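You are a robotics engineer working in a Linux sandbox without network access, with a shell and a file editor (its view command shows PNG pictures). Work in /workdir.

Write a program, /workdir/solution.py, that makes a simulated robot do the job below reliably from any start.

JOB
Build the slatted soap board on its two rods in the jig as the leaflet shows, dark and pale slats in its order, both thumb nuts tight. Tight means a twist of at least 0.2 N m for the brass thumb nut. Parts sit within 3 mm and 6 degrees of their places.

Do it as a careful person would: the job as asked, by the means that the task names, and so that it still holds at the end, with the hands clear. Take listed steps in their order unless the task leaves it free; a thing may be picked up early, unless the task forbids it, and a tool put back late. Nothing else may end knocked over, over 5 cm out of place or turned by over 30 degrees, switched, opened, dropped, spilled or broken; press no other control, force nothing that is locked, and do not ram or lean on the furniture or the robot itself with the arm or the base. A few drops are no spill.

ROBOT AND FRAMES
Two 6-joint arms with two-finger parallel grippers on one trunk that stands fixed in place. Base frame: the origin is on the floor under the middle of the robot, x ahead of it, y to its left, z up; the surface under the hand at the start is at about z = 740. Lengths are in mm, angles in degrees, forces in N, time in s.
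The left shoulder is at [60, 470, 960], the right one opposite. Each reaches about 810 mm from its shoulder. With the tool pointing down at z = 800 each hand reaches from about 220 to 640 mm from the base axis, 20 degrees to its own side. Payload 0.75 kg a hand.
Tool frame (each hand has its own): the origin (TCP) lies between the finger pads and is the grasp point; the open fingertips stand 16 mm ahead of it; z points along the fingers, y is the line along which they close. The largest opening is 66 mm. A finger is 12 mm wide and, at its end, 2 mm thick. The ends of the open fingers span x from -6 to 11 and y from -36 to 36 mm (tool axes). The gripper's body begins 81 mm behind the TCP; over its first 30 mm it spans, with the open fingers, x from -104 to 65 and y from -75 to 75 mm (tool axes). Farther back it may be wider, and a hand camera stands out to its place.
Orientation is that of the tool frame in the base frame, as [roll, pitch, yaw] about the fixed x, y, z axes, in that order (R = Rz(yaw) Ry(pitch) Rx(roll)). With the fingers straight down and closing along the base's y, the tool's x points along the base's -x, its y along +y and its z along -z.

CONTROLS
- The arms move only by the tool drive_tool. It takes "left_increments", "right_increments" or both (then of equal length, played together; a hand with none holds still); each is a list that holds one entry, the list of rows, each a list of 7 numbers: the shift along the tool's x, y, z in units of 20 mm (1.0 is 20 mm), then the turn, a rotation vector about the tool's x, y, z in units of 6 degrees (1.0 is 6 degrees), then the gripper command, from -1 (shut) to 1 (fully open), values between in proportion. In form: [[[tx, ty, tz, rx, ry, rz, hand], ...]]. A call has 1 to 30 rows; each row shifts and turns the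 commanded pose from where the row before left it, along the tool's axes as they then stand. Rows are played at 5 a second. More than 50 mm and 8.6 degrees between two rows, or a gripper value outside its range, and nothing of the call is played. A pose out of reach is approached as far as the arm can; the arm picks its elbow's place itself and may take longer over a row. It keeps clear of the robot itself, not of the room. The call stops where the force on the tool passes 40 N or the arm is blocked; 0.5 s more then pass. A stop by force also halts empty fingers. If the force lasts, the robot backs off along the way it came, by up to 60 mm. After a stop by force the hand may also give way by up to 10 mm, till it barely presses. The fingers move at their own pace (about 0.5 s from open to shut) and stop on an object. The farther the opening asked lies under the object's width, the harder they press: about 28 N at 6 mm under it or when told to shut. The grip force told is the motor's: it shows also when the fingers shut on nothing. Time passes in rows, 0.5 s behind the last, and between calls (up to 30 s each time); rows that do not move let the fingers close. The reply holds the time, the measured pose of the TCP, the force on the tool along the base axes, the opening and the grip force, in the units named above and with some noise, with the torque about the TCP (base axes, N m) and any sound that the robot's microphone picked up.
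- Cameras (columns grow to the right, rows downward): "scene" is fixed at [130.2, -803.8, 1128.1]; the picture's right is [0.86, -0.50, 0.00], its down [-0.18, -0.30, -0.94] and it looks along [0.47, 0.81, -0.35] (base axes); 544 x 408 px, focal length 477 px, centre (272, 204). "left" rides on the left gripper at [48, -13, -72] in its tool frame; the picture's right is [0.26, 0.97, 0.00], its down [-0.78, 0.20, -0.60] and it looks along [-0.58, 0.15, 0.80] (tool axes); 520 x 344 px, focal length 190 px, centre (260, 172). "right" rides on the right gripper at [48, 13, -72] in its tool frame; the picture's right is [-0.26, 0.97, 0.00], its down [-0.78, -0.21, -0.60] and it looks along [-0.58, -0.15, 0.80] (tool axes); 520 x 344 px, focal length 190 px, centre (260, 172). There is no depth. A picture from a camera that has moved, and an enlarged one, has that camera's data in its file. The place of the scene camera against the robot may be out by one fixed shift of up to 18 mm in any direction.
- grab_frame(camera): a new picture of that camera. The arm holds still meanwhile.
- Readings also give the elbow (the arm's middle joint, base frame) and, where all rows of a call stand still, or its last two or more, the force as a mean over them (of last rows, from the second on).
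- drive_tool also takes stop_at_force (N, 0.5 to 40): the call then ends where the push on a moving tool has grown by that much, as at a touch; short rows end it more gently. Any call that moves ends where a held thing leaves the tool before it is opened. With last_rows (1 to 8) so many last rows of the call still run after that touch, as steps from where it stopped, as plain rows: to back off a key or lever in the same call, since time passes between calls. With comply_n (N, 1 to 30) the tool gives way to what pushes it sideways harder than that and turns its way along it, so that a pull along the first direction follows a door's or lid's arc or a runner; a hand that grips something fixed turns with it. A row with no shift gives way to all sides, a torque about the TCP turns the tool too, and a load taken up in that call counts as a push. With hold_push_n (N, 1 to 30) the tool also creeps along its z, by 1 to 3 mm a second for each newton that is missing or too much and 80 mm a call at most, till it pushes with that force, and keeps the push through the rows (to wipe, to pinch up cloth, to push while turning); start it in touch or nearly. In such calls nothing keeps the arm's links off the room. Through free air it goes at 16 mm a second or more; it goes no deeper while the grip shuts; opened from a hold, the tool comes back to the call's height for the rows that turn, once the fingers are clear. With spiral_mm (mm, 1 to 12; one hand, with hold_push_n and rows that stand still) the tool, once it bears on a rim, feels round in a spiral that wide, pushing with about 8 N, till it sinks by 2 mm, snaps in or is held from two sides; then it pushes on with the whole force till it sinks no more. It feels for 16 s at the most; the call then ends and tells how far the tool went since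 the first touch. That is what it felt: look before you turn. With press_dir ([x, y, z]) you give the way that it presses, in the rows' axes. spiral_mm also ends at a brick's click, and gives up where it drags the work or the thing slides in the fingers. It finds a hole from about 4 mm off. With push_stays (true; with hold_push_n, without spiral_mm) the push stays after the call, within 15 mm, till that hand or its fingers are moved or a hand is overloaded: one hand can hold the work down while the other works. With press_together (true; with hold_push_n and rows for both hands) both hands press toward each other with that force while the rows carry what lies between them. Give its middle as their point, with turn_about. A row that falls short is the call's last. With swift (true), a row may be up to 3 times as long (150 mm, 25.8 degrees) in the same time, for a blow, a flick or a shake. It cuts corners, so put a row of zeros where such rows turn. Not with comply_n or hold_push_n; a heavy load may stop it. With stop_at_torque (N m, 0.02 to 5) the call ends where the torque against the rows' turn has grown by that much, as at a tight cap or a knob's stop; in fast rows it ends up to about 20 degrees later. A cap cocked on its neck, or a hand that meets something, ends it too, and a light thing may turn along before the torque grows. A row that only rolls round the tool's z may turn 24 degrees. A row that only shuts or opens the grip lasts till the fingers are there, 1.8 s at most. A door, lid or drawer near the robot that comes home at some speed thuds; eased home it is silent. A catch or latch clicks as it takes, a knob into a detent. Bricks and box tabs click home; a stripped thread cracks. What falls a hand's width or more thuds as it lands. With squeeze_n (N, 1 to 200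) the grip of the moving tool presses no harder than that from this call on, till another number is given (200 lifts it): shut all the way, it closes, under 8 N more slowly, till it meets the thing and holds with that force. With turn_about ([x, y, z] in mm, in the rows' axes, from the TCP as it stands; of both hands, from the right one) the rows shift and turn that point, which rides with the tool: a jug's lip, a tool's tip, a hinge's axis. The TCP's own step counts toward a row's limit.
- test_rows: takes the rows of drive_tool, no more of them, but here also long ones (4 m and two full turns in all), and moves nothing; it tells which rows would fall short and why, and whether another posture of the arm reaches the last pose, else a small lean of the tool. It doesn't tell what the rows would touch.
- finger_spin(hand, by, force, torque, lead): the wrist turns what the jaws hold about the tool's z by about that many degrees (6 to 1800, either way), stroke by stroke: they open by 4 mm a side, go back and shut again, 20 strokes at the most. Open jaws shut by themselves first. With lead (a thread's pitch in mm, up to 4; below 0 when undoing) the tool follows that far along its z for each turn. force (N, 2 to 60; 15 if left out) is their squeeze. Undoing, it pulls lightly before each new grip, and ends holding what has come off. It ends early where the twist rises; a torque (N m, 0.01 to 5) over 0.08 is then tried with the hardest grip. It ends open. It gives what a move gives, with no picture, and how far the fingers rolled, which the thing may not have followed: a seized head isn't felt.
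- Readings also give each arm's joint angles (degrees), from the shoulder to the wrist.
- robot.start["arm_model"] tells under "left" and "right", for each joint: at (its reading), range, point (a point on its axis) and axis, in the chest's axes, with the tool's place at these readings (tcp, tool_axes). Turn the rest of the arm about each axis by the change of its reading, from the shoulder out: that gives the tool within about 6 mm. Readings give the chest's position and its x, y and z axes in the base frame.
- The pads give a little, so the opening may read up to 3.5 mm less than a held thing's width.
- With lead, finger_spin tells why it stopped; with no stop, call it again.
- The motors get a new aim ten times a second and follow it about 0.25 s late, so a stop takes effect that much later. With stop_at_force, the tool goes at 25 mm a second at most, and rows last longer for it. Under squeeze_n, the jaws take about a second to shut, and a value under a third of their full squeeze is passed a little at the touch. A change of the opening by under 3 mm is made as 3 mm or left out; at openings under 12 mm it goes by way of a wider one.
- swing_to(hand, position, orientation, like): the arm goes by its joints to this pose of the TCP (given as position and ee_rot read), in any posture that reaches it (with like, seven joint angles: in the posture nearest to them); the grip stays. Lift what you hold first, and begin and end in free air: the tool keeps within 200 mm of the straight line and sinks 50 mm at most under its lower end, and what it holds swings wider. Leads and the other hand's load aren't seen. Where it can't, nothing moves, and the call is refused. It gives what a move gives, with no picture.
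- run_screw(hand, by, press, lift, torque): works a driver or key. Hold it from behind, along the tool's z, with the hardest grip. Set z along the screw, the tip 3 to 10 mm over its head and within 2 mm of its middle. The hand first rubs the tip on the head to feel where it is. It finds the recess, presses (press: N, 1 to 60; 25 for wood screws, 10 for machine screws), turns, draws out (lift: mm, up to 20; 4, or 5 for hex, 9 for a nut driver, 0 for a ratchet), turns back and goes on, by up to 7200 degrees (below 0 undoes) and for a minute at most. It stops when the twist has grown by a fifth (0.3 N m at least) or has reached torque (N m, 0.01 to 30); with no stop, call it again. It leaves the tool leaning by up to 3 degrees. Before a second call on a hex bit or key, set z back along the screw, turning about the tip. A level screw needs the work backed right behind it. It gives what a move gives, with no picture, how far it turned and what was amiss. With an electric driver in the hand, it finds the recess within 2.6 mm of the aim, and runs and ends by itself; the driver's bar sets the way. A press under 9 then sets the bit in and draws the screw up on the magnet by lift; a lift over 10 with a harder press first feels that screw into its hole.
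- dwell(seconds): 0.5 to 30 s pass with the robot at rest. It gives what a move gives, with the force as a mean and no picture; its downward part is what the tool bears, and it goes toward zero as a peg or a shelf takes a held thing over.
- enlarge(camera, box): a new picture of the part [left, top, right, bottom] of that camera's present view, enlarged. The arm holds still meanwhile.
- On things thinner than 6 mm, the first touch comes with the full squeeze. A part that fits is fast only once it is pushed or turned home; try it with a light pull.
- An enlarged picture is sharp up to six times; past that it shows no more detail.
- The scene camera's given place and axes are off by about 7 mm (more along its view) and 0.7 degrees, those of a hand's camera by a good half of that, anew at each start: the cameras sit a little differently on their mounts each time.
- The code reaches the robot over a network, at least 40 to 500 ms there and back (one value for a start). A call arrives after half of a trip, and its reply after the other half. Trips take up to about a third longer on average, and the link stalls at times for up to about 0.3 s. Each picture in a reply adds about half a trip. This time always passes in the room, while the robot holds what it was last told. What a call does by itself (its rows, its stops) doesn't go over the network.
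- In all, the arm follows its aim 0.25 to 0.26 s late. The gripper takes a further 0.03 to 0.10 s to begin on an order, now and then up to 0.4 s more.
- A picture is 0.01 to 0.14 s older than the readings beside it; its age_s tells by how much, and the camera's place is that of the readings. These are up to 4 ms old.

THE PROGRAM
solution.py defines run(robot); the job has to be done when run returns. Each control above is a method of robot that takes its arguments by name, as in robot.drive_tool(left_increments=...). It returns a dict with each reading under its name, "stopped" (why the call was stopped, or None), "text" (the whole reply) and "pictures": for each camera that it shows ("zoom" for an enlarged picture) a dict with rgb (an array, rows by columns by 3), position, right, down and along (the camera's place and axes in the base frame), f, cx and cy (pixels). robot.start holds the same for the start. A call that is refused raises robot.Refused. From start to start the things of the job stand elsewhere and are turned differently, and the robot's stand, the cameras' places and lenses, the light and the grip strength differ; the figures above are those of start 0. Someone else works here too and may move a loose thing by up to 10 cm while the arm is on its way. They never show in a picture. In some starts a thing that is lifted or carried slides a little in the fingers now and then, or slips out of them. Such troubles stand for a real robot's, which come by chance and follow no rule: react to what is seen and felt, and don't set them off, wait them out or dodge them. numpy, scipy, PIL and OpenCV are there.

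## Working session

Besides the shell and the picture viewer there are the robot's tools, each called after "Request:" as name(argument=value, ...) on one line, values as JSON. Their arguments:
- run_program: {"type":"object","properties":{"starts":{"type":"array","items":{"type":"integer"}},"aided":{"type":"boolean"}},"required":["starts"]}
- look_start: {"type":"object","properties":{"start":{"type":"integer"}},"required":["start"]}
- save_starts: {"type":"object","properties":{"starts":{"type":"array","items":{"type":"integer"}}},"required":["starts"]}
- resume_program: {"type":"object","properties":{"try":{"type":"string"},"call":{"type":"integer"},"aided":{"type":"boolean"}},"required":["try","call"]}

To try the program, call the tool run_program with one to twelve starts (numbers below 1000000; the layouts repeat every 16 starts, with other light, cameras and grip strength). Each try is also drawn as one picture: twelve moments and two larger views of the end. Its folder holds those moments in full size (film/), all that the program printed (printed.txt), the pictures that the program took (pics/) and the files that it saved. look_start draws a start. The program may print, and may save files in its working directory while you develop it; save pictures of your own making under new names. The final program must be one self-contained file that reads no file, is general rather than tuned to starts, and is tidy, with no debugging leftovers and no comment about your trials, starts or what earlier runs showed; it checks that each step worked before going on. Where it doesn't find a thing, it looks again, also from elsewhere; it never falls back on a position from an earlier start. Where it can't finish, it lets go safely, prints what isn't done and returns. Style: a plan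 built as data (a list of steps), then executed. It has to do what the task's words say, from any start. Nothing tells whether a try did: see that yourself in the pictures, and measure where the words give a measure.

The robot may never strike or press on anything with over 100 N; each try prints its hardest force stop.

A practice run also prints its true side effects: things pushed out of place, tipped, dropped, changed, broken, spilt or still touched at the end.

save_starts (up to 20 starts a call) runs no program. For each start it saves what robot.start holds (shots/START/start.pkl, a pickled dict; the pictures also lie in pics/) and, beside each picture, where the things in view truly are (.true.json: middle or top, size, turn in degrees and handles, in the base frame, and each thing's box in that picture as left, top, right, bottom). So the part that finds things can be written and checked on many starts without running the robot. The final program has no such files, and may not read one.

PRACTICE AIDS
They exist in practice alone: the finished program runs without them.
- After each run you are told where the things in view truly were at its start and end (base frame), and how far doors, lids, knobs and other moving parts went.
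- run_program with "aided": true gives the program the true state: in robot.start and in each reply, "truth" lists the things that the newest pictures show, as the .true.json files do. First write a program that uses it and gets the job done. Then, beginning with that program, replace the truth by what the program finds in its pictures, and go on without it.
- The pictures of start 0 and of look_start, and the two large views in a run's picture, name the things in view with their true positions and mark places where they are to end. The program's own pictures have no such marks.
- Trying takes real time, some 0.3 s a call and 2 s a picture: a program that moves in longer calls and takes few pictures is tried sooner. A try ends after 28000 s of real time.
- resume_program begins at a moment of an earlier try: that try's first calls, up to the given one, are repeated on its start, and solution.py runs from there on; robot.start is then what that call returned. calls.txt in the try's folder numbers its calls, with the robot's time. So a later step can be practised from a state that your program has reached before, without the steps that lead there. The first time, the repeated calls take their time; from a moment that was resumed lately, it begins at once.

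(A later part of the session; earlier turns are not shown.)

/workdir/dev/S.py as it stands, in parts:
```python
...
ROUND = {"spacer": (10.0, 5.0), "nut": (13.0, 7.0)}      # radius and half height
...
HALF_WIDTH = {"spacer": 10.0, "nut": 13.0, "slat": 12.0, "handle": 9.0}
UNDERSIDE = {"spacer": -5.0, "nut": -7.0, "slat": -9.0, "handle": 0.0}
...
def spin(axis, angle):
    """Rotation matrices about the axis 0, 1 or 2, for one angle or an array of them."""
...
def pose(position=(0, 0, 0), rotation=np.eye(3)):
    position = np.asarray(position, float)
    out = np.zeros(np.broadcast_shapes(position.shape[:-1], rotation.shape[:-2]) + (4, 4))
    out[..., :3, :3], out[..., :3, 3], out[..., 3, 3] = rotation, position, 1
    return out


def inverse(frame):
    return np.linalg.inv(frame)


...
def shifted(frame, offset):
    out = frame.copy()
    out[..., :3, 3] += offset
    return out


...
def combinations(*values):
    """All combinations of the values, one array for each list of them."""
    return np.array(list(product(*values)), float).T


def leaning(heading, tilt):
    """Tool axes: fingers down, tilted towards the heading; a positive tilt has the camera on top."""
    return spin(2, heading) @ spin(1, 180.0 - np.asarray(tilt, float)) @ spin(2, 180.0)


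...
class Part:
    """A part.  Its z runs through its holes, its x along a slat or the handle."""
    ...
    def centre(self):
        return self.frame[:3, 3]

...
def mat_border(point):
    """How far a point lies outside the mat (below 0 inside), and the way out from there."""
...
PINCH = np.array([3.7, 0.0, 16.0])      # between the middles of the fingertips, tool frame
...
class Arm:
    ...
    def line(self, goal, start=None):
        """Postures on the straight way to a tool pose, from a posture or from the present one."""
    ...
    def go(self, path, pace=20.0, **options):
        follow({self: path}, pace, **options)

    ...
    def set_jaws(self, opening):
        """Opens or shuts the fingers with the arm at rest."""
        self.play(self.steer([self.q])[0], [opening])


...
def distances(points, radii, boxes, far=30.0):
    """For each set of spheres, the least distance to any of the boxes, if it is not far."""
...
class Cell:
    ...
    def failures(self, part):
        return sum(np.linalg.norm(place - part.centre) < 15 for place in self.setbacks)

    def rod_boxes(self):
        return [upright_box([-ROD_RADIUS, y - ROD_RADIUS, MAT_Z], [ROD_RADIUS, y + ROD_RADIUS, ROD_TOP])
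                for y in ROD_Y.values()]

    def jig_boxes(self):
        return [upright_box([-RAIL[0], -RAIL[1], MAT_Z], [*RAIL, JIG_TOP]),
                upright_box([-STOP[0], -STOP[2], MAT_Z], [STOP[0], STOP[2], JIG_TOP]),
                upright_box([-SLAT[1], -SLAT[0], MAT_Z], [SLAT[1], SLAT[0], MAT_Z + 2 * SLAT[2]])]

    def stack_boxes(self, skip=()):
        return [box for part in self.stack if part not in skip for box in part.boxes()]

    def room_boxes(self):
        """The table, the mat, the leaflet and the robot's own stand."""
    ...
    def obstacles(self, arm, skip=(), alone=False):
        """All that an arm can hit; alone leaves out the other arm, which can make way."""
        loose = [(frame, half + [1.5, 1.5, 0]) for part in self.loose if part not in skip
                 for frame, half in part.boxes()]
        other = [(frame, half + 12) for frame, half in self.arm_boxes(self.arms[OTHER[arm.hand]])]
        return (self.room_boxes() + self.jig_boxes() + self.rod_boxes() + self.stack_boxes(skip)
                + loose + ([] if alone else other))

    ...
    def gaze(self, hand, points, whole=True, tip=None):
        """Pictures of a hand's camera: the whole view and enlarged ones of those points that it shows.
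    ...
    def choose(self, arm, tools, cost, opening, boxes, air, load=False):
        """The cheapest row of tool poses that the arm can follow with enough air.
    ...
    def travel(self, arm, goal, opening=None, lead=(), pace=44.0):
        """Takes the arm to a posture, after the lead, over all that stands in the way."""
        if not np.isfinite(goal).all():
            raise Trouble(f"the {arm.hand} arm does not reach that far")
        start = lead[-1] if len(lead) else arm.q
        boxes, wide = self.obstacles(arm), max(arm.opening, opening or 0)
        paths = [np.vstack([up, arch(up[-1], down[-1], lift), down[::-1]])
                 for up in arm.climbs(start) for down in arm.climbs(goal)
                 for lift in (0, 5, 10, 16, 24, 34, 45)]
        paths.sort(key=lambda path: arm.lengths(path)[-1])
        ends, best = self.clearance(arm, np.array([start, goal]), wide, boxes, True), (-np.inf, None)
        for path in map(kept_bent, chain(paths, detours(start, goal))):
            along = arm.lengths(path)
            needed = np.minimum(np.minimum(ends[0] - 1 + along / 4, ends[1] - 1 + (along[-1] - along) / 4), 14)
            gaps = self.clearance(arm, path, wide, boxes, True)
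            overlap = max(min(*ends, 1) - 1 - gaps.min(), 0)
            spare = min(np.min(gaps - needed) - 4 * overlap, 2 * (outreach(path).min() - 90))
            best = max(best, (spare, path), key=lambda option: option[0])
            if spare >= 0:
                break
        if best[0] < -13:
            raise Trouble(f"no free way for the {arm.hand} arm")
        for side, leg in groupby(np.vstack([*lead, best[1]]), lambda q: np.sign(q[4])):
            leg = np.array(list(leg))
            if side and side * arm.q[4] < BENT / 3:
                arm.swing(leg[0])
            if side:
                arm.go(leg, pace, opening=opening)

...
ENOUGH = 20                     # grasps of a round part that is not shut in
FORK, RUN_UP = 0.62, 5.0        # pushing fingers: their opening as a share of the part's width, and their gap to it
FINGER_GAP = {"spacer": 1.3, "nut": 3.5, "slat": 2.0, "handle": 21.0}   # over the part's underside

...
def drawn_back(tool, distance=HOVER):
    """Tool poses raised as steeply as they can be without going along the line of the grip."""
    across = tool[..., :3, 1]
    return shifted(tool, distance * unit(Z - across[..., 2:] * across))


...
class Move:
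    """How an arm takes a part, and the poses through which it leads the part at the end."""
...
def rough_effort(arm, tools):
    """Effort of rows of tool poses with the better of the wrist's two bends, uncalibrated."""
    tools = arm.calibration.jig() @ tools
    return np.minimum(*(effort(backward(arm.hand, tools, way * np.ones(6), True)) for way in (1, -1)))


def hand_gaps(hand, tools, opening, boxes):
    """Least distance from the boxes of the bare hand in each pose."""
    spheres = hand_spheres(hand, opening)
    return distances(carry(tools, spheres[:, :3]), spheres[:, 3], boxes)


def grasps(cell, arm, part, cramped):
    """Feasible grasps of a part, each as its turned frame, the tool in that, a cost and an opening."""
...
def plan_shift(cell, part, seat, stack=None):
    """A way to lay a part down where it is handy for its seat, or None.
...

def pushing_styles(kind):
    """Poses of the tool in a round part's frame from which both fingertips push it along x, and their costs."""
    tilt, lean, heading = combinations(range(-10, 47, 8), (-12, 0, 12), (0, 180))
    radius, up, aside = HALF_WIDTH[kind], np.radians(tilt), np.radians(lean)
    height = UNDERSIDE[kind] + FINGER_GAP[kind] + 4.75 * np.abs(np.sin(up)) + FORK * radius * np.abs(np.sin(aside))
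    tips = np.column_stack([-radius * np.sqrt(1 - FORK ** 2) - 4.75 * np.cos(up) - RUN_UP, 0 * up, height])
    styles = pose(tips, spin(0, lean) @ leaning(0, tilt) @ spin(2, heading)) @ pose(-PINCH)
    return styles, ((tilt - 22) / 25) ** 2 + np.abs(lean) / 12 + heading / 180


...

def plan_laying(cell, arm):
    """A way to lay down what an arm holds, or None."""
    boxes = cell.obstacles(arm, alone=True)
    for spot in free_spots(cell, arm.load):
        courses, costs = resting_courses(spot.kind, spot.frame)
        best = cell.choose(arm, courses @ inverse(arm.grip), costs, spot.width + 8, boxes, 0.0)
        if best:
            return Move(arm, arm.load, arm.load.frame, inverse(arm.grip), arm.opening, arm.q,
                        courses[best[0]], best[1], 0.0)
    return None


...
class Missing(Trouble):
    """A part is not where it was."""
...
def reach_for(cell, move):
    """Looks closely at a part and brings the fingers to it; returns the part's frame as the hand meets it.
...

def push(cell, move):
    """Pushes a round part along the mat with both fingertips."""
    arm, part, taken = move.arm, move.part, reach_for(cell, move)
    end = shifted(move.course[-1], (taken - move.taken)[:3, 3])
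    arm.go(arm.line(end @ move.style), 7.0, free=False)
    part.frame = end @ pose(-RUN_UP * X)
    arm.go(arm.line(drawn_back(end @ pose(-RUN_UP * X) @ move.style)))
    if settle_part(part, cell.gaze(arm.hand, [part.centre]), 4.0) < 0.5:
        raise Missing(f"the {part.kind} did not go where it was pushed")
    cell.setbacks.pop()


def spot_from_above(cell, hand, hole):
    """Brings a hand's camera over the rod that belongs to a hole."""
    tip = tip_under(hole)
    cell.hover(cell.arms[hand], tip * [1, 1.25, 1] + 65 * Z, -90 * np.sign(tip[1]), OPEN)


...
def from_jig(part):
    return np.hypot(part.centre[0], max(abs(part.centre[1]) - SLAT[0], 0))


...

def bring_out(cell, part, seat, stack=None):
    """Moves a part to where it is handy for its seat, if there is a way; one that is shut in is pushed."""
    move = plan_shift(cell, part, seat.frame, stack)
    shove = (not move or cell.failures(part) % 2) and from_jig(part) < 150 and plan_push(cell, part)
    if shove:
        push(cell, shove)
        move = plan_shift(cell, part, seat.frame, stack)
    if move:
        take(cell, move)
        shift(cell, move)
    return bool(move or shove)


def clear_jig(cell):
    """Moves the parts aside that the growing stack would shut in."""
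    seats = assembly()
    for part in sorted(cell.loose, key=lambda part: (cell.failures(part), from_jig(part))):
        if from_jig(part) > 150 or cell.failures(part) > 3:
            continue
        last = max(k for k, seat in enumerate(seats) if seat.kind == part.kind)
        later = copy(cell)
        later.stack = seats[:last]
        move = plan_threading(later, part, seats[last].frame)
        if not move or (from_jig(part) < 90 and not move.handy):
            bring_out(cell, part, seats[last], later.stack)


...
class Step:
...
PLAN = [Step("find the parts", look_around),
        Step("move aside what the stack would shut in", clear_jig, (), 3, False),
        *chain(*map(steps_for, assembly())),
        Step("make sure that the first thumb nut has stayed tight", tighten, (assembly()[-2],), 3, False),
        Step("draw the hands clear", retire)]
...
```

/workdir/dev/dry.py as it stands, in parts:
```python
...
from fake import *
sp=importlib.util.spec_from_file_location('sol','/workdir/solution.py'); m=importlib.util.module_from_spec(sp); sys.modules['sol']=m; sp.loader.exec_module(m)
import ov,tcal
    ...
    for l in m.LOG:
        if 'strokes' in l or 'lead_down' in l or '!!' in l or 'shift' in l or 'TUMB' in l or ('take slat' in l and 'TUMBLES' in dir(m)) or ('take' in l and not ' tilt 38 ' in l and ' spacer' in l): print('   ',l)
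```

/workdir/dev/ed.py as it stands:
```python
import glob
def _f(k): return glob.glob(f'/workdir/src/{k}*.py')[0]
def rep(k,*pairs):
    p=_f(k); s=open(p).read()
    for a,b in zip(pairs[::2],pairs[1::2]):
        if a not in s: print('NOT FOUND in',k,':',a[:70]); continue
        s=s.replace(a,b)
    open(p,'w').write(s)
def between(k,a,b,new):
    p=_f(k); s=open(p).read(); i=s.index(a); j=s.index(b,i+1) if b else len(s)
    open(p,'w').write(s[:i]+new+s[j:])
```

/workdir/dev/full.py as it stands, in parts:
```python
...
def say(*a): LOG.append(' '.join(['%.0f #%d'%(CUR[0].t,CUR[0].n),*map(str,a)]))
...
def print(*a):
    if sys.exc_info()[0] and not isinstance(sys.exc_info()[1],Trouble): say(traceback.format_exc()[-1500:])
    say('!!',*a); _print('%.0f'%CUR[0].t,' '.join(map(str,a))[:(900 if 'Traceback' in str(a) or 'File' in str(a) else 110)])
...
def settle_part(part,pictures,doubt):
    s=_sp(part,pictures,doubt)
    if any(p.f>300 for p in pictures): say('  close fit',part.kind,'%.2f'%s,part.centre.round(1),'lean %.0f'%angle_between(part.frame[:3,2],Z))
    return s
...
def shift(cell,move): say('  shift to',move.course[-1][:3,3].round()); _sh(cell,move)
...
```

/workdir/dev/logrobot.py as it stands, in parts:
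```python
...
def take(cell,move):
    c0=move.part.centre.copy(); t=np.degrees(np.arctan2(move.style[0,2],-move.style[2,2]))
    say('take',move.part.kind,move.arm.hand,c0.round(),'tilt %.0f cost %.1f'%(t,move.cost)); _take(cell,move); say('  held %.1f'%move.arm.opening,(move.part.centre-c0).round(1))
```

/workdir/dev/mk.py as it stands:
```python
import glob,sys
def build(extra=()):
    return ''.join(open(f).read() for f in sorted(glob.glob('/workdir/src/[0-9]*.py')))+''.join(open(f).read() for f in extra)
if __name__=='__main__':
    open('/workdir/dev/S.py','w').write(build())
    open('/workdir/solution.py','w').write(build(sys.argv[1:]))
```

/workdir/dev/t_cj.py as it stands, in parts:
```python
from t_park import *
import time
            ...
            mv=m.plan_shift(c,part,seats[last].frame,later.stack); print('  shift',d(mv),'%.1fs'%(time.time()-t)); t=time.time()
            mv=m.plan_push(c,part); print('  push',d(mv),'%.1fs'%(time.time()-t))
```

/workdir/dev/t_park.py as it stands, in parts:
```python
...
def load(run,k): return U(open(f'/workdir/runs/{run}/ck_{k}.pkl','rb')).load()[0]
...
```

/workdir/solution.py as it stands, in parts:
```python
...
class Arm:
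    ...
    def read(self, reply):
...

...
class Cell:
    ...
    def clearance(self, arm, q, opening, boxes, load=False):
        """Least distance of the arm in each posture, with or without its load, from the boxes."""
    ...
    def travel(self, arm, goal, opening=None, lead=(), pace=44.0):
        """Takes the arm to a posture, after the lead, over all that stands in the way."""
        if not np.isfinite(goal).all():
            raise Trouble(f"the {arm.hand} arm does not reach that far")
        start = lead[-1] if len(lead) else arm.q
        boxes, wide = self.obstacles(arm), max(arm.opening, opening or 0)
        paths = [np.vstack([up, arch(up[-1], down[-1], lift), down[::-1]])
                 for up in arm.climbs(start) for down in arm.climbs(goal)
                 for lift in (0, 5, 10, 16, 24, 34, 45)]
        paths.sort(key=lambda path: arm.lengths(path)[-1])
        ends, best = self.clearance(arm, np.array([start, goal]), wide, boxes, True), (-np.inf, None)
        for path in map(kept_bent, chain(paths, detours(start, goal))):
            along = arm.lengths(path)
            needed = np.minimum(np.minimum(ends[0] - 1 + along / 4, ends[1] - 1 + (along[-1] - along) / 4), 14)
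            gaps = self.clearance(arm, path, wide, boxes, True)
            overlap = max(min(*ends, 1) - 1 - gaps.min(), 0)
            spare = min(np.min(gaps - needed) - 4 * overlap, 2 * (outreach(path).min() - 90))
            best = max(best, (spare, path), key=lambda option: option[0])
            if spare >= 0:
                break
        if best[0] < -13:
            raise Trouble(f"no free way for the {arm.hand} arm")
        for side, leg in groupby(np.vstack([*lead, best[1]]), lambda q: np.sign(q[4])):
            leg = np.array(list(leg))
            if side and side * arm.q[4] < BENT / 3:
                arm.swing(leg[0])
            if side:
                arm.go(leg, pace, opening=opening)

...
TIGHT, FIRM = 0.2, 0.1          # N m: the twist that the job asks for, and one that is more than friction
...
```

```bash
cd /workdir/dev; cat > t_pu.py <<'E'
from t_park import *
import time
from itertools import product
np.set_printoptions(precision=1,suppress=True,linewidth=170)
g=vars(m); globals().update({k:g[k] for k in 'pose spin leaning PINCH UNDERSIDE FINGER_GAP HALF_WIDTH combinations X Y Z drawn_back hand_gaps rough_effort Part grasps copy distances'.split()})
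for run,at in (('025_start1019',(42,-71)),('025_start1015',(43,54))):
    c=load(run,1); part=min(c.loose,key=lambda p:np.hypot(*(p.centre[:2]-at))); kind=part.kind; r=HALF_WIDTH[kind]
    later=copy(c); later.loose=[p for p in c.loose if p is not part]
    print(run,'roominess map (x cols)')
    for y in range(at[1]-80,at[1]+101,20):
        print(y,[sum(len(grasps(later,a,Part(kind,pose([x,y,part.centre[2]])),False)) for a in c.arms.values()) for x in (42,48,55,65,80)])
    for FORK in (0.0,0.4):
      for heading in range(0,360,15):
        tilt,lean,flip=combinations(range(-26,63,8),(-24,-12,0,12,24),(0,180))
        up,aside=np.radians(tilt),np.radians(lean)
        h=UNDERSIDE[kind]+FINGER_GAP[kind]+4.75*abs(np.sin(up))+(FORK*r+2.8)*abs(np.sin(aside))
        tips=np.column_stack([-r*np.sqrt(1-FORK**2)-4.75*np.cos(up)-3,0*up,h])
        st=pose(tips,spin(0,lean)@leaning(0,tilt)@spin(2,flip))@pose(-PINCH)
        T=pose(part.centre,spin(2,heading))@st
        for a in c.arms.values():
            e=rough_effort(a,np.stack([drawn_back(T),T],1)); gj=hand_gaps(a.hand,T,FORK*2*r,c.jig_boxes()); gr=hand_gaps(a.hand,T,FORK*2*r,c.rod_boxes()); go=hand_gaps(a.hand,T,FORK*2*r,later.obstacles(a,alone=True))
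            ok=np.isfinite(e)&(gj>1.5)&(gr>4)&(go>.3)
            if ok.any():
                k=np.flatnonzero(ok); k=k[np.argsort(e[k])][:4]
                print(' fork',FORK,'head',heading,a.hand,ok.sum(),[(int(tilt[i]),int(lean[i]),int(flip[i]),round(e[i],1),round(gj[i]),round(gr[i])) for i in k])
E
python3 t_pu.py | sed 's/np.float64//g'
```

```text
025_start1019 roominess map (x cols)
-151 [359, 378, 370, 367, 322]
-131 [143, 255, 271, 245, 218]
-111 [35, 124, 158, 152, 114]
-91 [0, 32, 77, 87, 73]
-71 [0, 22, 35, 26, 36]
-51 [0, 2, 14, 20, 26]
-31 [0, 6, 32, 36, 26]
-11 [2, 11, 55, 62, 56]
9 [3, 16, 47, 58, 57]
29 [0, 4, 32, 43, 29]
 fork 0.0 head 75 right 1 [(30, 24, 180, (0.5), 3, 9)]
 fork 0.0 head 90 right 15 [(22, 0, 0, (0.0), 5, 8), (30, 0, 180, (0.0), 4, 12), (30, 0, 0, (0.0), 3, 13), (38, 0, 180, (0.0), 3, 12)]
 fork 0.0 head 105 right 17 [(22, -12, 0, (0.0), 8, 5), (30, -12, 0, (0.0), 9, 10), (38, -12, 0, (0.0), 9, 17), (38, -24, 0, (0.0), 5, 11)]
 fork 0.0 head 120 right 9 [(14, -12, 0, (0.0), 11, 9), (30, -24, 0, (0.0), 10, 9), (38, -24, 0, (0.0), 11, 22), (22, -12, 0, (0.1), 12, 14)]
 fork 0.0 head 135 right 6 [(22, -24, 0, (0.0), 14, 6), (6, -12, 0, (0.1), 13, 10), (30, -24, 0, (0.3), 16, 19), (14, -12, 0, (0.4), 15, 16)]
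 fork 0.0 head 150 right 2 [(-2, -12, 0, (0.2), 14, 8), (6, -12, 0, (0.7), 17, 16)]
 fork 0.0 head 165 right 1 [(-2, -12, 0, (0.5), 19, 11)]
 fork 0.0 head 180 right 1 [(-2, -24, 180, (0.3), 18, 9)]
 fork 0.0 head 195 right 2 [(-10, -24, 180, (0.3), 18, 13), (-2, -24, 180, (1.0), 21, 19)]
 fork 0.0 head 210 right 4 [(-18, -24, 0, (0.0), 17, 7), (-18, 12, 0, (0.3), 9, 5), (-10, -24, 180, (0.6), 18, 14), (-10, -24, 0, (0.8), 20, 6)]
 fork 0.0 head 225 right 3 [(-18, 24, 0, (0.2), 3, 6), (-18, -12, 0, (0.2), 13, 5), (-18, -24, 0, (0.6), 16, 6)]
 fork 0.0 head 240 right 1 [(-10, 24, 0, (0.3), 3, 11)]
 fork 0.4 head 90 right 7 [(30, 0, 180, (0.0), 2, 9), (46, 12, 180, (0.2), 2, 24), (38, 12, 0, (0.2), 2, 23), (38, 12, 180, (0.2), 3, 23)]
 fork 0.4 head 105 right 17 [(30, -12, 0, (0.0), 5, 7), (38, -12, 0, (0.0), 6, 15), (38, -24, 0, (0.0), 3, 10), (46, -24, 180, (0.0), 3, 5)]
 fork 0.4 head 120 right 9 [(14, -12, 0, (0.0), 8, 5), (30, -24, 0, (0.0), 7, 8), (38, -24, 0, (0.0), 8, 22), (22, -12, 0, (0.0), 9, 11)]
 fork 0.4 head 135 right 6 [(22, -24, 0, (0.0), 11, 5), (6, -12, 0, (0.1), 10, 7), (30, -24, 0, (0.3), 13, 18), (14, -12, 0, (0.4), 12, 14)]
 fork 0.4 head 150 right 2 [(-2, -12, 0, (0.2), 12, 8), (6, -12, 0, (0.6), 15, 16)]
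 fork 0.4 head 165 right 1 [(-2, -12, 0, (0.5), 17, 11)]
 fork 0.4 head 180 right 2 [(-2, -24, 180, (0.3), 17, 10), (6, -24, 180, (1.3), 21, 7)]
 fork 0.4 head 195 right 2 [(-10, -24, 180, (0.3), 18, 12), (-2, -24, 180, (1.0), 20, 19)]
 fork 0.4 head 210 right 4 [(-18, -24, 0, (0.0), 16, 7), (-18, 12, 0, (0.3), 7, 4), (-10, -24, 180, (0.6), 17, 13), (-10, -24, 0, (0.7), 18, 6)]
 fork 0.4 head 225 right 4 [(-18, 24, 0, (0.1), 3, 5), (-18, -12, 0, (0.1), 11, 5), (-18, -24, 0, (0.5), 14, 5), (-10, 24, 180, (1.1), 2, 12)]
025_start1015 roominess map (x cols)
-26 [4, 27, 56, 50, 30]
-6 [25, 62, 89, 75, 62]
14 [0, 27, 65, 26, 0]
34 [0, 4, 29, 45, 23]
54 [0, 1, 11, 20, 15]
74 [0, 0, 3, 15, 4]
94 [0, 0, 0, 7, 1]
114 [0, 0, 20, 13, 3]
134 [1, 29, 38, 25, 16]
154 [1, 0, 0, 0, 0]
 fork 0.0 head 90 right 4 [(30, -12, 180, (0.1), 3, 5), (46, 0, 180, (0.7), 3, 6), (38, 0, 0, (0.8), 3, 6), (38, 0, 180, (0.8), 4, 8)]
 fork 0.0 head 105 right 5 [(22, -24, 180, (0.0), 6, 12), (30, -12, 180, (0.8), 10, 12), (30, -12, 0, (0.9), 10, 8), (22, -12, 0, (0.9), 10, 14)]
 fork 0.0 head 120 right 9 [(6, -24, 0, (0.2), 8, 20), (6, -24, 180, (0.2), 7, 11), (14, -24, 180, (0.2), 9, 14), (14, -24, 0, (0.2), 9, 8)]
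 fork 0.0 head 135 right 7 [(-10, -24, 0, (0.4), 8, 6), (-10, -24, 180, (0.4), 6, 24), (-2, -24, 180, (0.4), 8, 24), (-2, -24, 0, (0.4), 10, 17)]
 fork 0.0 head 150 right 7 [(-18, -24, 180, (0.2), 6, 13), (-26, -24, 0, (0.2), 6, 6), (-18, -24, 0, (0.2), 8, 15), (-10, -24, 180, (0.4), 9, 27)]
 fork 0.0 head 165 right 4 [(-18, -24, 180, (0.2), 9, 9), (-18, -24, 0, (0.3), 11, 16), (-10, -24, 180, (0.6), 12, 23), (-10, -24, 0, (0.8), 15, 30)]
 fork 0.0 head 180 right 2 [(-18, -24, 180, (0.3), 11, 8), (-18, -24, 0, (0.5), 16, 14)]
 fork 0.0 head 195 right 3 [(-26, -24, 0, (0.3), 15, 10), (-26, -24, 180, (0.6), 10, 10), (-18, -24, 180, (1.4), 16, 12)]
 fork 0.0 head 210 right 2 [(-26, -24, 180, (0.7), 15, 5), (-26, -24, 0, (1.0), 18, 19)]
 fork 0.0 head 240 right 1 [(-26, 12, 180, (0.8), 4, 13)]
 fork 0.0 head 255 right 1 [(-26, 12, 180, (0.5), 3, 5)]
 fork 0.0 head 270 right 1 [(-26, 12, 180, (0.8), 2, 6)]
 fork 0.4 head 105 right 5 [(22, -24, 180, (0.0), 2, 11), (30, -12, 180, (0.8), 6, 13), (30, -12, 0, (0.9), 6, 8), (22, -12, 0, (0.9), 5, 15)]
 fork 0.4 head 120 right 9 [(6, -24, 0, (0.2), 4, 19), (6, -24, 180, (0.2), 3, 11), (14, -24, 180, (0.2), 5, 14), (14, -24, 0, (0.2), 6, 9)]
 fork 0.4 head 135 right 7 [(-10, -24, 0, (0.3), 5, 5), (-10, -24, 180, (0.3), 3, 25), (-2, -24, 180, (0.4), 5, 24), (-2, -24, 0, (0.4), 7, 16)]
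 fork 0.4 head 150 right 7 [(-18, -24, 180, (0.2), 4, 12), (-26, -24, 0, (0.2), 4, 5), (-18, -24, 0, (0.2), 7, 15), (-10, -24, 180, (0.3), 6, 25)]
 fork 0.4 head 165 right 4 [(-18, -24, 180, (0.2), 7, 7), (-18, -24, 0, (0.2), 11, 14), (-10, -24, 180, (0.6), 11, 21), (-10, -24, 0, (0.8), 14, 29)]
 fork 0.4 head 180 right 2 [(-18, -24, 180, (0.3), 10, 7), (-18, -24, 0, (0.4), 15, 13)]
 fork 0.4 head 195 right 3 [(-26, -24, 0, (0.2), 15, 10), (-26, -24, 180, (0.6), 10, 10), (-18, -24, 180, (1.3), 16, 12)]
 fork 0.4 head 210 right 2 [(-26, -24, 180, (0.7), 15, 5), (-26, -24, 0, (0.8), 18, 19)]
```

```bash
cd /workdir/dev; cat > e2.py <<'E'
from ed import *
between('70','def pushing_styles(kind):','def plan_laying(cell, arm):','''def dragging_tools(part):
    """Poses of the tool that hold an edge of the fingertips over a round part's hole, and their costs."""
    heading, tilt, lean = combinations(range(0, 360, 10), (-42, -34, -26, 18, 26, 34, 42), (-15, 0, 15))
    edge = PINCH - 4.75 * np.sign(tilt)[:, None] * X
    axes = spin(2, heading) @ spin(0, lean) @ leaning(0, tilt)
    tools = pose(part.centre + (ROUND[part.kind][1] + POISE) * Z, axes) @ pose(-edge)
    return tools, ((np.abs(tilt) - 32) / 15) ** 2 + np.abs(lean) / 20 + (tilt < 0)


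def plan_drag(cell, part):
    """A way to drag a round part that is shut in over the mat, to where it can be gripped, or None."""
    if part.kind not in ROUND or abs(part.frame[2, 2]) < 0.95 or mat_border(part.centre)[0] > -5:
        return None
    later, offers, opening = copy(cell), [], part.width + 12
    later.loose = [other for other in cell.loose if other is not part]
    fixed = cell.jig_boxes() + [box for other in later.loose for box in other.boxes()]
    for heading, length in product(range(0, 360, 30), (25, 45, 70)):
        offsets = np.linspace(0, length, 5)[:, None] * spin(2, heading)[:, 0]
        spot = Part(part.kind, shifted(part.frame, offsets[-1]))
        gaps = distances((part.centre + offsets)[:, None], np.array([part.width / 2]), fixed)
        if gaps.min() > min(gaps[0], 5) - 0.5 and mat_border(spot.centre)[0] < -20:
            onward = sorted(grasp[2] for arm in cell.arms.values() for grasp in grasps(later, arm, spot, False))
            offers += [(length / 40 + onward[ENOUGH - 1], offsets)] if len(onward) >= ENOUGH else []
    tools, costs = dragging_tools(part)
    for air, (cost, offsets) in product((12, 5), sorted(offers, key=lambda offer: offer[0])[:6]):
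        rows = pose(offsets) @ tools[:, None]
        rows = np.concatenate([drawn_back(rows[:, :1]), rows, drawn_back(rows[:, -1:])], 1)
        boxes = [(frame, half + air) for frame, half in cell.rod_boxes() + cell.stack_boxes()]
        for arm in cell.arms.values():
            best = cell.choose(arm, rows, costs, opening, boxes + fixed + cell.room_boxes(), 1.0)
            if best:
                return Move(arm, part, part.frame, inverse(part.frame) @ tools[best[0]], opening, best[1],
                            pose(offsets) @ part.frame, best[1], cost)
    return None


''')
between('70','FORK, RUN_UP =','FINGER_GAP = {','''POISE, DIP = 8.0, 5.5           # of fingertips that are to drag a part: over its top, and then under it
''')
between('80','def push(cell, move):','def spot_from_above(','''def drag(cell, move):
    """Hooks the shut fingertips into the hole of a round part and drags it over the mat."""
    arm, part = move.arm, move.part
    start = reach_for(cell, move) @ move.style
    offset, down = (move.course[-1] - move.course[0])[:3, 3], -(POISE + DIP) * Z
    arm.set_jaws(0.0)
    for way in (down, down + offset):
        arm.go(arm.line(shifted(start, way)), 7.0, free=False)
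    arm.go(arm.line(drawn_back(shifted(start, offset))), opening=move.opening)
    part.frame = shifted(part.frame, offset)
    if settle_part(part, cell.gaze(arm.hand, [part.centre]), 4.0) < 0.5:
        raise Missing(f"the {part.kind} has not followed the fingers")
    cell.setbacks.pop()


''')
between('90','def bring_out(','def clear_jig(cell):','''def bring_out(cell, part, seat, stack=None):
    """Moves a part to where it is handy for its seat, if there is a way.

    One that the fingers cannot get round, or hardly can, is first dragged out; after a setback, the
    other of the two ways is tried.
    """
    move = plan_shift(cell, part, seat.frame, stack)
    hard = not move or (move.cost > 6) != cell.failures(part) % 2
    pull = hard and from_jig(part) < 150 and plan_drag(cell, part)
    if pull:
        drag(cell, pull)
        move = plan_shift(cell, part, seat.frame, stack)
    if move:
        take(cell, move)
        shift(cell, move)
    return bool(move or pull)


''')
rep('90','clear_jig, (), 3, False)','clear_jig, (), 6, False)')
E
python3 e2.py; cat >> full.py <<'E'
_dg=drag
def drag(cell,move):
    say('drag',move.part.kind,move.arm.hand,move.part.centre.round(),'to',move.course[-1][:3,3].round(),'z',(move.taken@move.style)[:3,2].round(2)); _dg(cell,move); say('  dragged',move.part.centre.round(1))
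E
python3 mk.py logrobot.py full.py; sed -i 's/plan_push/plan_drag/' t_cj.py; python3 t_cj.py 025_start1019 025_start1015 025_start1016 025_start1017
```

```text
025_start1019 spacer [ 42. -71. 754.] {'left': 0, 'right': 0}
  shift None 2.6s
  push ('right', 2.4, array([ 26.2,  60.5,  49.4,  48.8,  69.5, 105.9]), 'z', [-0.19, 0.67, -0.72], 'y', [0.97, 0.0, -0.26], array([  64.3, -110.3,  753.6])) 3.9s
025_start1015 nut [ 43.  54. 754.] {'left': 0, 'right': 6}
  shift ('right', 9.9, array([ 44.8,  53.5,  62.9, -30.2,  30.1,  44.5]), 'z', [0.58, 0.21, -0.79], 'y', [-0.34, 0.94, 0.0], array([-135.,  105.,  757.])) 1.7s
  push ('right', 5.0, array([ 34.5,  59. ,  45.6,  19.6,  50.7, -12.6]), 'z', [0.19, 0.46, -0.87], 'y', [-0.62, 0.74, 0.26], array([ 64.6,  41.7, 754. ])) 1.3s
025_start1015 spacer [ 90.  -2. 753.] {'left': 0, 'right': 79}
  shift ('right', 0.2, array([  38.6,   53.5,   64.5,  -30.9,   28.2, -135.6]), 'z', [0.6, 0.16, -0.79], 'y', [0.26, -0.97, 0.0], array([-135.,  105.,  755.])) 1.0s
  push ('right', 2.9, array([  38.9,   54.7,   56.8,  -25.3,   39.3, -137.5]), 'z', [0.55, 0.1, -0.83], 'y', [0.17, -0.98, 0.0], array([102.7, -24. , 753.4])) 1.7s
025_start1016 spacer [-58. -17. 753.] {'left': 0, 'right': 376}
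  shift ('right', 0.4, array([ 46. ,  48.1,  71.8, 147.5, -49.6,  79.9]), 'z', [0.48, -0.13, -0.87], 'y', [-0.26, -0.97, 0.0], array([-160.,   30.,  755.])) 1.1s
  push ('right', 1.9, array([ 44.9,  41.8,  82.4, 141.7, -37. ,  72.3]), 'z', [0.56, 0.0, -0.83], 'y', [0.0, -1.0, 0.0], array([-57.8, -62.1, 753.3])) 4.5s
025_start1016 spacer [ 71.  23. 753.] {'left': 0, 'right': 86}
  shift ('right', 2.8, array([33.7, 61.5, 49. , -4.5, 28.9,  7.1]), 'z', [0.58, 0.33, -0.74], 'y', [-0.5, 0.87, -0.0], array([-160.,   30.,  755.])) 1.5s
  push None 1.4s
025_start1017 spacer [ 54.  54. 754.] {'left': 1, 'right': 28}
  shift ('right', 4.6, array([ 48.6,  54.8,  60.1, 160.7, -34. ,  33.8]), 'z', [0.49, 0.29, -0.83], 'y', [0.5, -0.87, -0.0], array([ -85., -145.,  755.])) 2.6s
  push ('right', 3.0, array([ 43.2,  61.1,  40.2,   8.1,  53.9, -17.8]), 'z', [0.22, 0.38, -0.9], 'y', [-0.87, 0.5, -0.0], array([ 76.5,  14.9, 753.8])) 1.9s
```

```bash
cd /workdir/dev; python3 - <<'E'
s=open('/workdir/solution.py').read()
s=s.replace("        if best[0] < -13:\n","        if best[0] < 0: say('  TIGHT WAY %.1f'%best[0], self.clearance(arm,best[1],wide,boxes,True).min().round(1), ends.round(1))\n        if best[0] < -13:\n")
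open('/workdir/solution.py','w').write(s)
E
sed -i "s/if 'strokes' in l or/if 'TIGHT' in l or 'drag' in l or 'strokes' in l or/" dry.py
(OMP_NUM_THREADS=1 python3 dry.py 0 1 2 3 4 5 6 7 > /tmp/d0.txt 2>&1 &  OMP_NUM_THREADS=1 python3 dry.py 8 9 10 11 12 13 14 15 > /tmp/d1.txt 2>&1; wait); cat /tmp/d0.txt /tmp/d1.txt | grep -v -E 'taken a twist|is built' | cut -c1-170
```

```text
start 0 t 994.0000000000363 cpu 22.994532346725464
    41 #21 drag spacer right [ 38. -83. 753.] to [  60. -122.  753.] z [-0.19  0.67 -0.72]
    63 #33   dragged [  60.5 -122.   753. ]
    70 #38   shift to [-160.  105.  755.]
    90 #51   shift to [-110.  105.  755.]
    729 #447   strokes right 70 tilt 34
    840 #517   strokes right 40 tilt 46
    896 #554   strokes right 70 tilt 30
start 1 t 1064.8000000000422 cpu 19.29767084121704
    41 #21 take spacer right [ 40.  -7. 753.] tilt -6 cost 4.0
    56 #28   shift to [-85. 130. 757.]
    572 #327 take spacer right [-47. -38. 753.] tilt 34 cost 0.3
    614 #350 take spacer right [-154.  -13.  753.] tilt -38 cost 1.8
    631 #357   shift to [-85. 130. 757.]
    784 #462   strokes right 70 tilt 34
    890 #530   strokes left 50 tilt 46
    963 #576   strokes right 70 tilt 34
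start 2 t 1060.2000000000426 cpu 16.222729206085205
    41 #21 take spacer right [ 74. -48. 753.] tilt -18 cost 3.1
    56 #28   shift to [-85. 130. 757.]
    742 #444   strokes right 70 tilt 34
    839 #503   shift to [-85.  55. 757.]
    877 #528   strokes left 60 tilt 42
    950 #576   strokes right 80 tilt 30
start 3 t 989.3000000000344 cpu 14.942028522491455
    259 #157 take spacer right [ 136. -215.  750.] tilt 50 cost 1.1
    295 #175 take spacer left [-161.  -15.  753.] tilt 22 cost 1.6
    685 #412   strokes right 70 tilt 34
    782 #471   shift to [-85.  55. 759.]
    828 #498   strokes left 50 tilt 42
    892 #541   strokes right 70 tilt 34
start 4 t 1024.7000000000394 cpu 16.579038381576538
    41 #21 take spacer right [ 41.  23. 753.] tilt -2 cost 4.9
    56 #28   shift to [ -85. -145.  758.]
    540 #327 take spacer right [ 136. -176.  750.] tilt 62 cost 3.5
    555 #333   shift to [-110.  155.  757.]
    736 #448   strokes right 80 tilt 30
    846 #517   strokes right 60 tilt 42
    919 #565   strokes right 80 tilt 30
start 5 t 959.4000000000311 cpu 12.22033405303955
    149 #90 take spacer right [ 97. -22. 753.] tilt 42 cost 0.4
    679 #414   strokes right 70 tilt 34
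    785 #482   strokes left 50 tilt 42
    857 #528   strokes right 70 tilt 34
start 6 t 1058.9000000000444 cpu 19.908817291259766
    41 #21 take spacer right [ 52. -79. 753.] tilt -46 cost 11.6
    41 #21   TIGHT WAY -12.1 -2.3 [30.  -0.1]
    59 #28   shift to [-160.   30.  757.]
    78 #38 take spacer right [ 101. -104.  753.] tilt -54 cost 3.7
    90 #45   shift to [-160.  -20.  755.]
    142 #74 take spacer right [ -74. -197.  753.] tilt 46 cost 2.2
    253 #143 take spacer right [ 128. -219.  753.] tilt 46 cost 1.4
    355 #209 take spacer right [  35. -286.  753.] tilt 46 cost 1.0
    568 #345 take spacer right [ 138. -351.  749.] tilt 58 cost 2.8
    590 #355   shift to [-160.   30.  755.]
    772 #466   strokes right 60 tilt 42
    864 #522   shift to [-160.   55.  757.]
    920 #555   strokes left 40 tilt 46
    976 #592   strokes right 50 tilt 42
start 7 t 1077.8000000000459 cpu 19.448395013809204
    41 #21 drag nut right [ 43.  54. 753.] to [ 65.  42. 753.] z [ 0.19  0.46 -0.87]
    63 #33   dragged [ 64.7  41.7 753.3]
    75 #38   shift to [-135.  105.  757.]
    101 #52   shift to [-135.   55.  755.]
    426 #258 take spacer right [-202.  -87.  749.] tilt 42 cost 0.4
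    461 #276 take spacer right [ 135. -354.  750.] tilt 46 cost 0.8
    552 #330 take spacer right [117. -76. 753.] tilt -22 cost 3.1
    577 #340   shift to [-135.   55.  755.]
    618 #365 take spacer right [ 137. -153.  749.] tilt -66 cost 3.6
    628 #370   shift to [-135.   55.  757.]
    821 #487   strokes right 70 tilt 34
    923 #554   strokes right 40 tilt 46
    979 #591   strokes right 70 tilt 30
start 8 t 1009.30000000004 cpu 17.667877435684204
    41 #21 take spacer right [-58. -17. 753.] tilt 30 cost 0.4
    48 #26   shift to [-160.  130.  755.]
    57 #34 take spacer right [ 71.  23. 753.] tilt -42 cost 2.7
    72 #41   shift to [-160.   30.  755.]
    113 #67 take spacer right [  88. -122.  753.] tilt 42 cost 0.7
    760 #454   strokes right 60 tilt 42
    863 #519   strokes left 30 tilt 50
    919 #554   strokes right 60 tilt 42
start 9 t 1054.8000000000427 cpu 23.793534755706787
    41 #21 take spacer right [ 54.  53. 753.] tilt -26 cost 5.4
    61 #29   shift to [ -60. -145.  755.]
    560 #327 take spacer right [136. -80. 750.] tilt -66 cost 4.0
    578 #335   shift to [-85. 130. 757.]
    735 #440   strokes right 70 tilt 34
    832 #499   shift to [-85.  55. 759.]
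    878 #526   strokes left 60 tilt 38
    952 #574   strokes right 70 tilt 34
start 10 t 1037.8000000000422 cpu 16.667754411697388
    40 #21 take spacer left [ 45.   4. 753.] tilt -46 cost 5.1
    58 #28   shift to [-85. 130. 755.]
    308 #179 take spacer left [-85. 130. 753.] tilt 42 cost 0.4
    347 #200 take spacer right [  77. -269.  753.] tilt 42 cost 0.3
    465 #270 take spacer right [-149. -232.  753.] tilt 42 cost 0.3
    580 #338 take spacer right [ 141. -286.  748.] tilt 42 cost 0.5
    753 #440   strokes right 60 tilt 38
    841 #494   shift to [-85.   5. 759.]
    878 #520   strokes left 60 tilt 38
    947 #566   strokes right 60 tilt 38
start 11 t 1065.6000000000436 cpu 21.795477628707886
    41 #21 drag spacer right [ 42. -71. 753.] to [  64. -110.  753.] z [-0.21  0.56 -0.8 ]
    63 #33   dragged [  64.5 -110.   753. ]
    71 #38   shift to [-85.  55. 755.]
    236 #135 take spacer left [-85.  55. 753.] tilt 46 cost 0.6
    333 #192 take spacer right [-202.  -27.  749.] tilt 54 cost 3.1
    378 #213 take spacer right [-123. -294.  753.] tilt 42 cost 0.4
    494 #283 take spacer right [-175. -265.  753.] tilt 42 cost 0.3
    620 #355 take spacer right [  42. -357.  753.] tilt 42 cost 0.3
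    773 #454   strokes right 60 tilt 38
    859 #508   shift to [-110.    5.  759.]
    906 #537   strokes left 60 tilt 38
    976 #583   strokes right 60 tilt 38
start 12 t 1023.9000000000381 cpu 15.115087270736694
    392 #230 take spacer right [ 135. -276.  750.] tilt 42 cost 1.1
    507 #298 take spacer right [-43.  -4. 753.] tilt 34 cost 0.3
    549 #321 take spacer right [  49. -183.  753.] tilt 30 cost 1.5
    693 #418   strokes right 70 tilt 38
    790 #477   shift to [-110.   55.  759.]
    846 #508   strokes left 60 tilt 42
    920 #556   strokes right 70 tilt 38
start 13 t 1039.500000000041 cpu 21.557864904403687
    175 #106 take spacer right [-68.  22. 753.] tilt 46 cost 0.6
    217 #129   TIGHT WAY -0.7 -14.1 [-14.1  30. ]
    502 #298 take spacer right [135. -29. 750.] tilt -70 cost 9.6
    522 #306   shift to [-85. 130. 757.]
    566 #334 take spacer right [ 135. -132.  750.] tilt -74 cost 4.6
    576 #339   shift to [-85. 130. 758.]
    733 #445   strokes right 60 tilt 34
    824 #501   shift to [-85.  55. 759.]
    870 #528   strokes left 60 tilt 42
    944 #576   strokes right 60 tilt 34
start 14 t 1042.1000000000404 cpu 20.04651951789856
    36 #19 take spacer left [ 89.  54. 753.] tilt -46 cost 2.8
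    60 #28   shift to [-135. -145.  755.]
    233 #124 take spacer right [ 114. -173.  753.] tilt 42 cost 0.7
    340 #193 take spacer right [-159. -189.  753.] tilt 42 cost 0.4
    465 #267 take spacer right [-199. -261.  749.] tilt 54 cost 1.9
    584 #337 take spacer right [ 135. -134.  750.] tilt 62 cost 4.7
    602 #345   shift to [-85. 130. 758.]
    755 #450   strokes right 60 tilt 38
    841 #504   shift to [-85.   5. 757.]
    883 #531   strokes left 60 tilt 38
    952 #577   strokes right 60 tilt 38
start 15 t 1021.3000000000399 cpu 17.75776743888855
    526 #314 take spacer right [141. -94. 749.] tilt 62 cost 6.8
    544 #322   shift to [-85. 130. 758.]
    718 #432   strokes right 70 tilt 34
    815 #490   shift to [-85.  55. 759.]
    860 #516   strokes left 50 tilt 42
    924 #559   strokes right 70 tilt 34
```

```bash
cd /workdir/dev; cat > e3.py <<'E'
from ed import *
rep('60','''        start = lead[-1] if len(lead) else arm.q
        boxes, wide = self.obstacles(arm), max(arm.opening, opening or 0)
''','''        start, boxes = lead[-1] if len(lead) else arm.q, self.obstacles(arm)
        narrower = opening is not None and opening < arm.opening - 10
        if narrower and self.clearance(arm, goal[None], arm.opening, boxes)[0] < 8:
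            arm.set_jaws(opening)
        wide = max(arm.opening, opening or 0)
''')
E
python3 e3.py; cat > short.py <<'E'

def extra(cell):
    for kind in ('nut',):
        for part in sorted([p for p in cell.loose if p.kind==kind],key=lambda p:np.linalg.norm(p.centre[:2]-[-60,-200])):
            mv=plan_drag(cell,part)
            if mv: drag(cell,mv); break
PLAN[2:]=[Step('extra',extra,(),1,False)]
E
python3 mk.py logrobot.py full.py short.py
```

```text
(no output)
```

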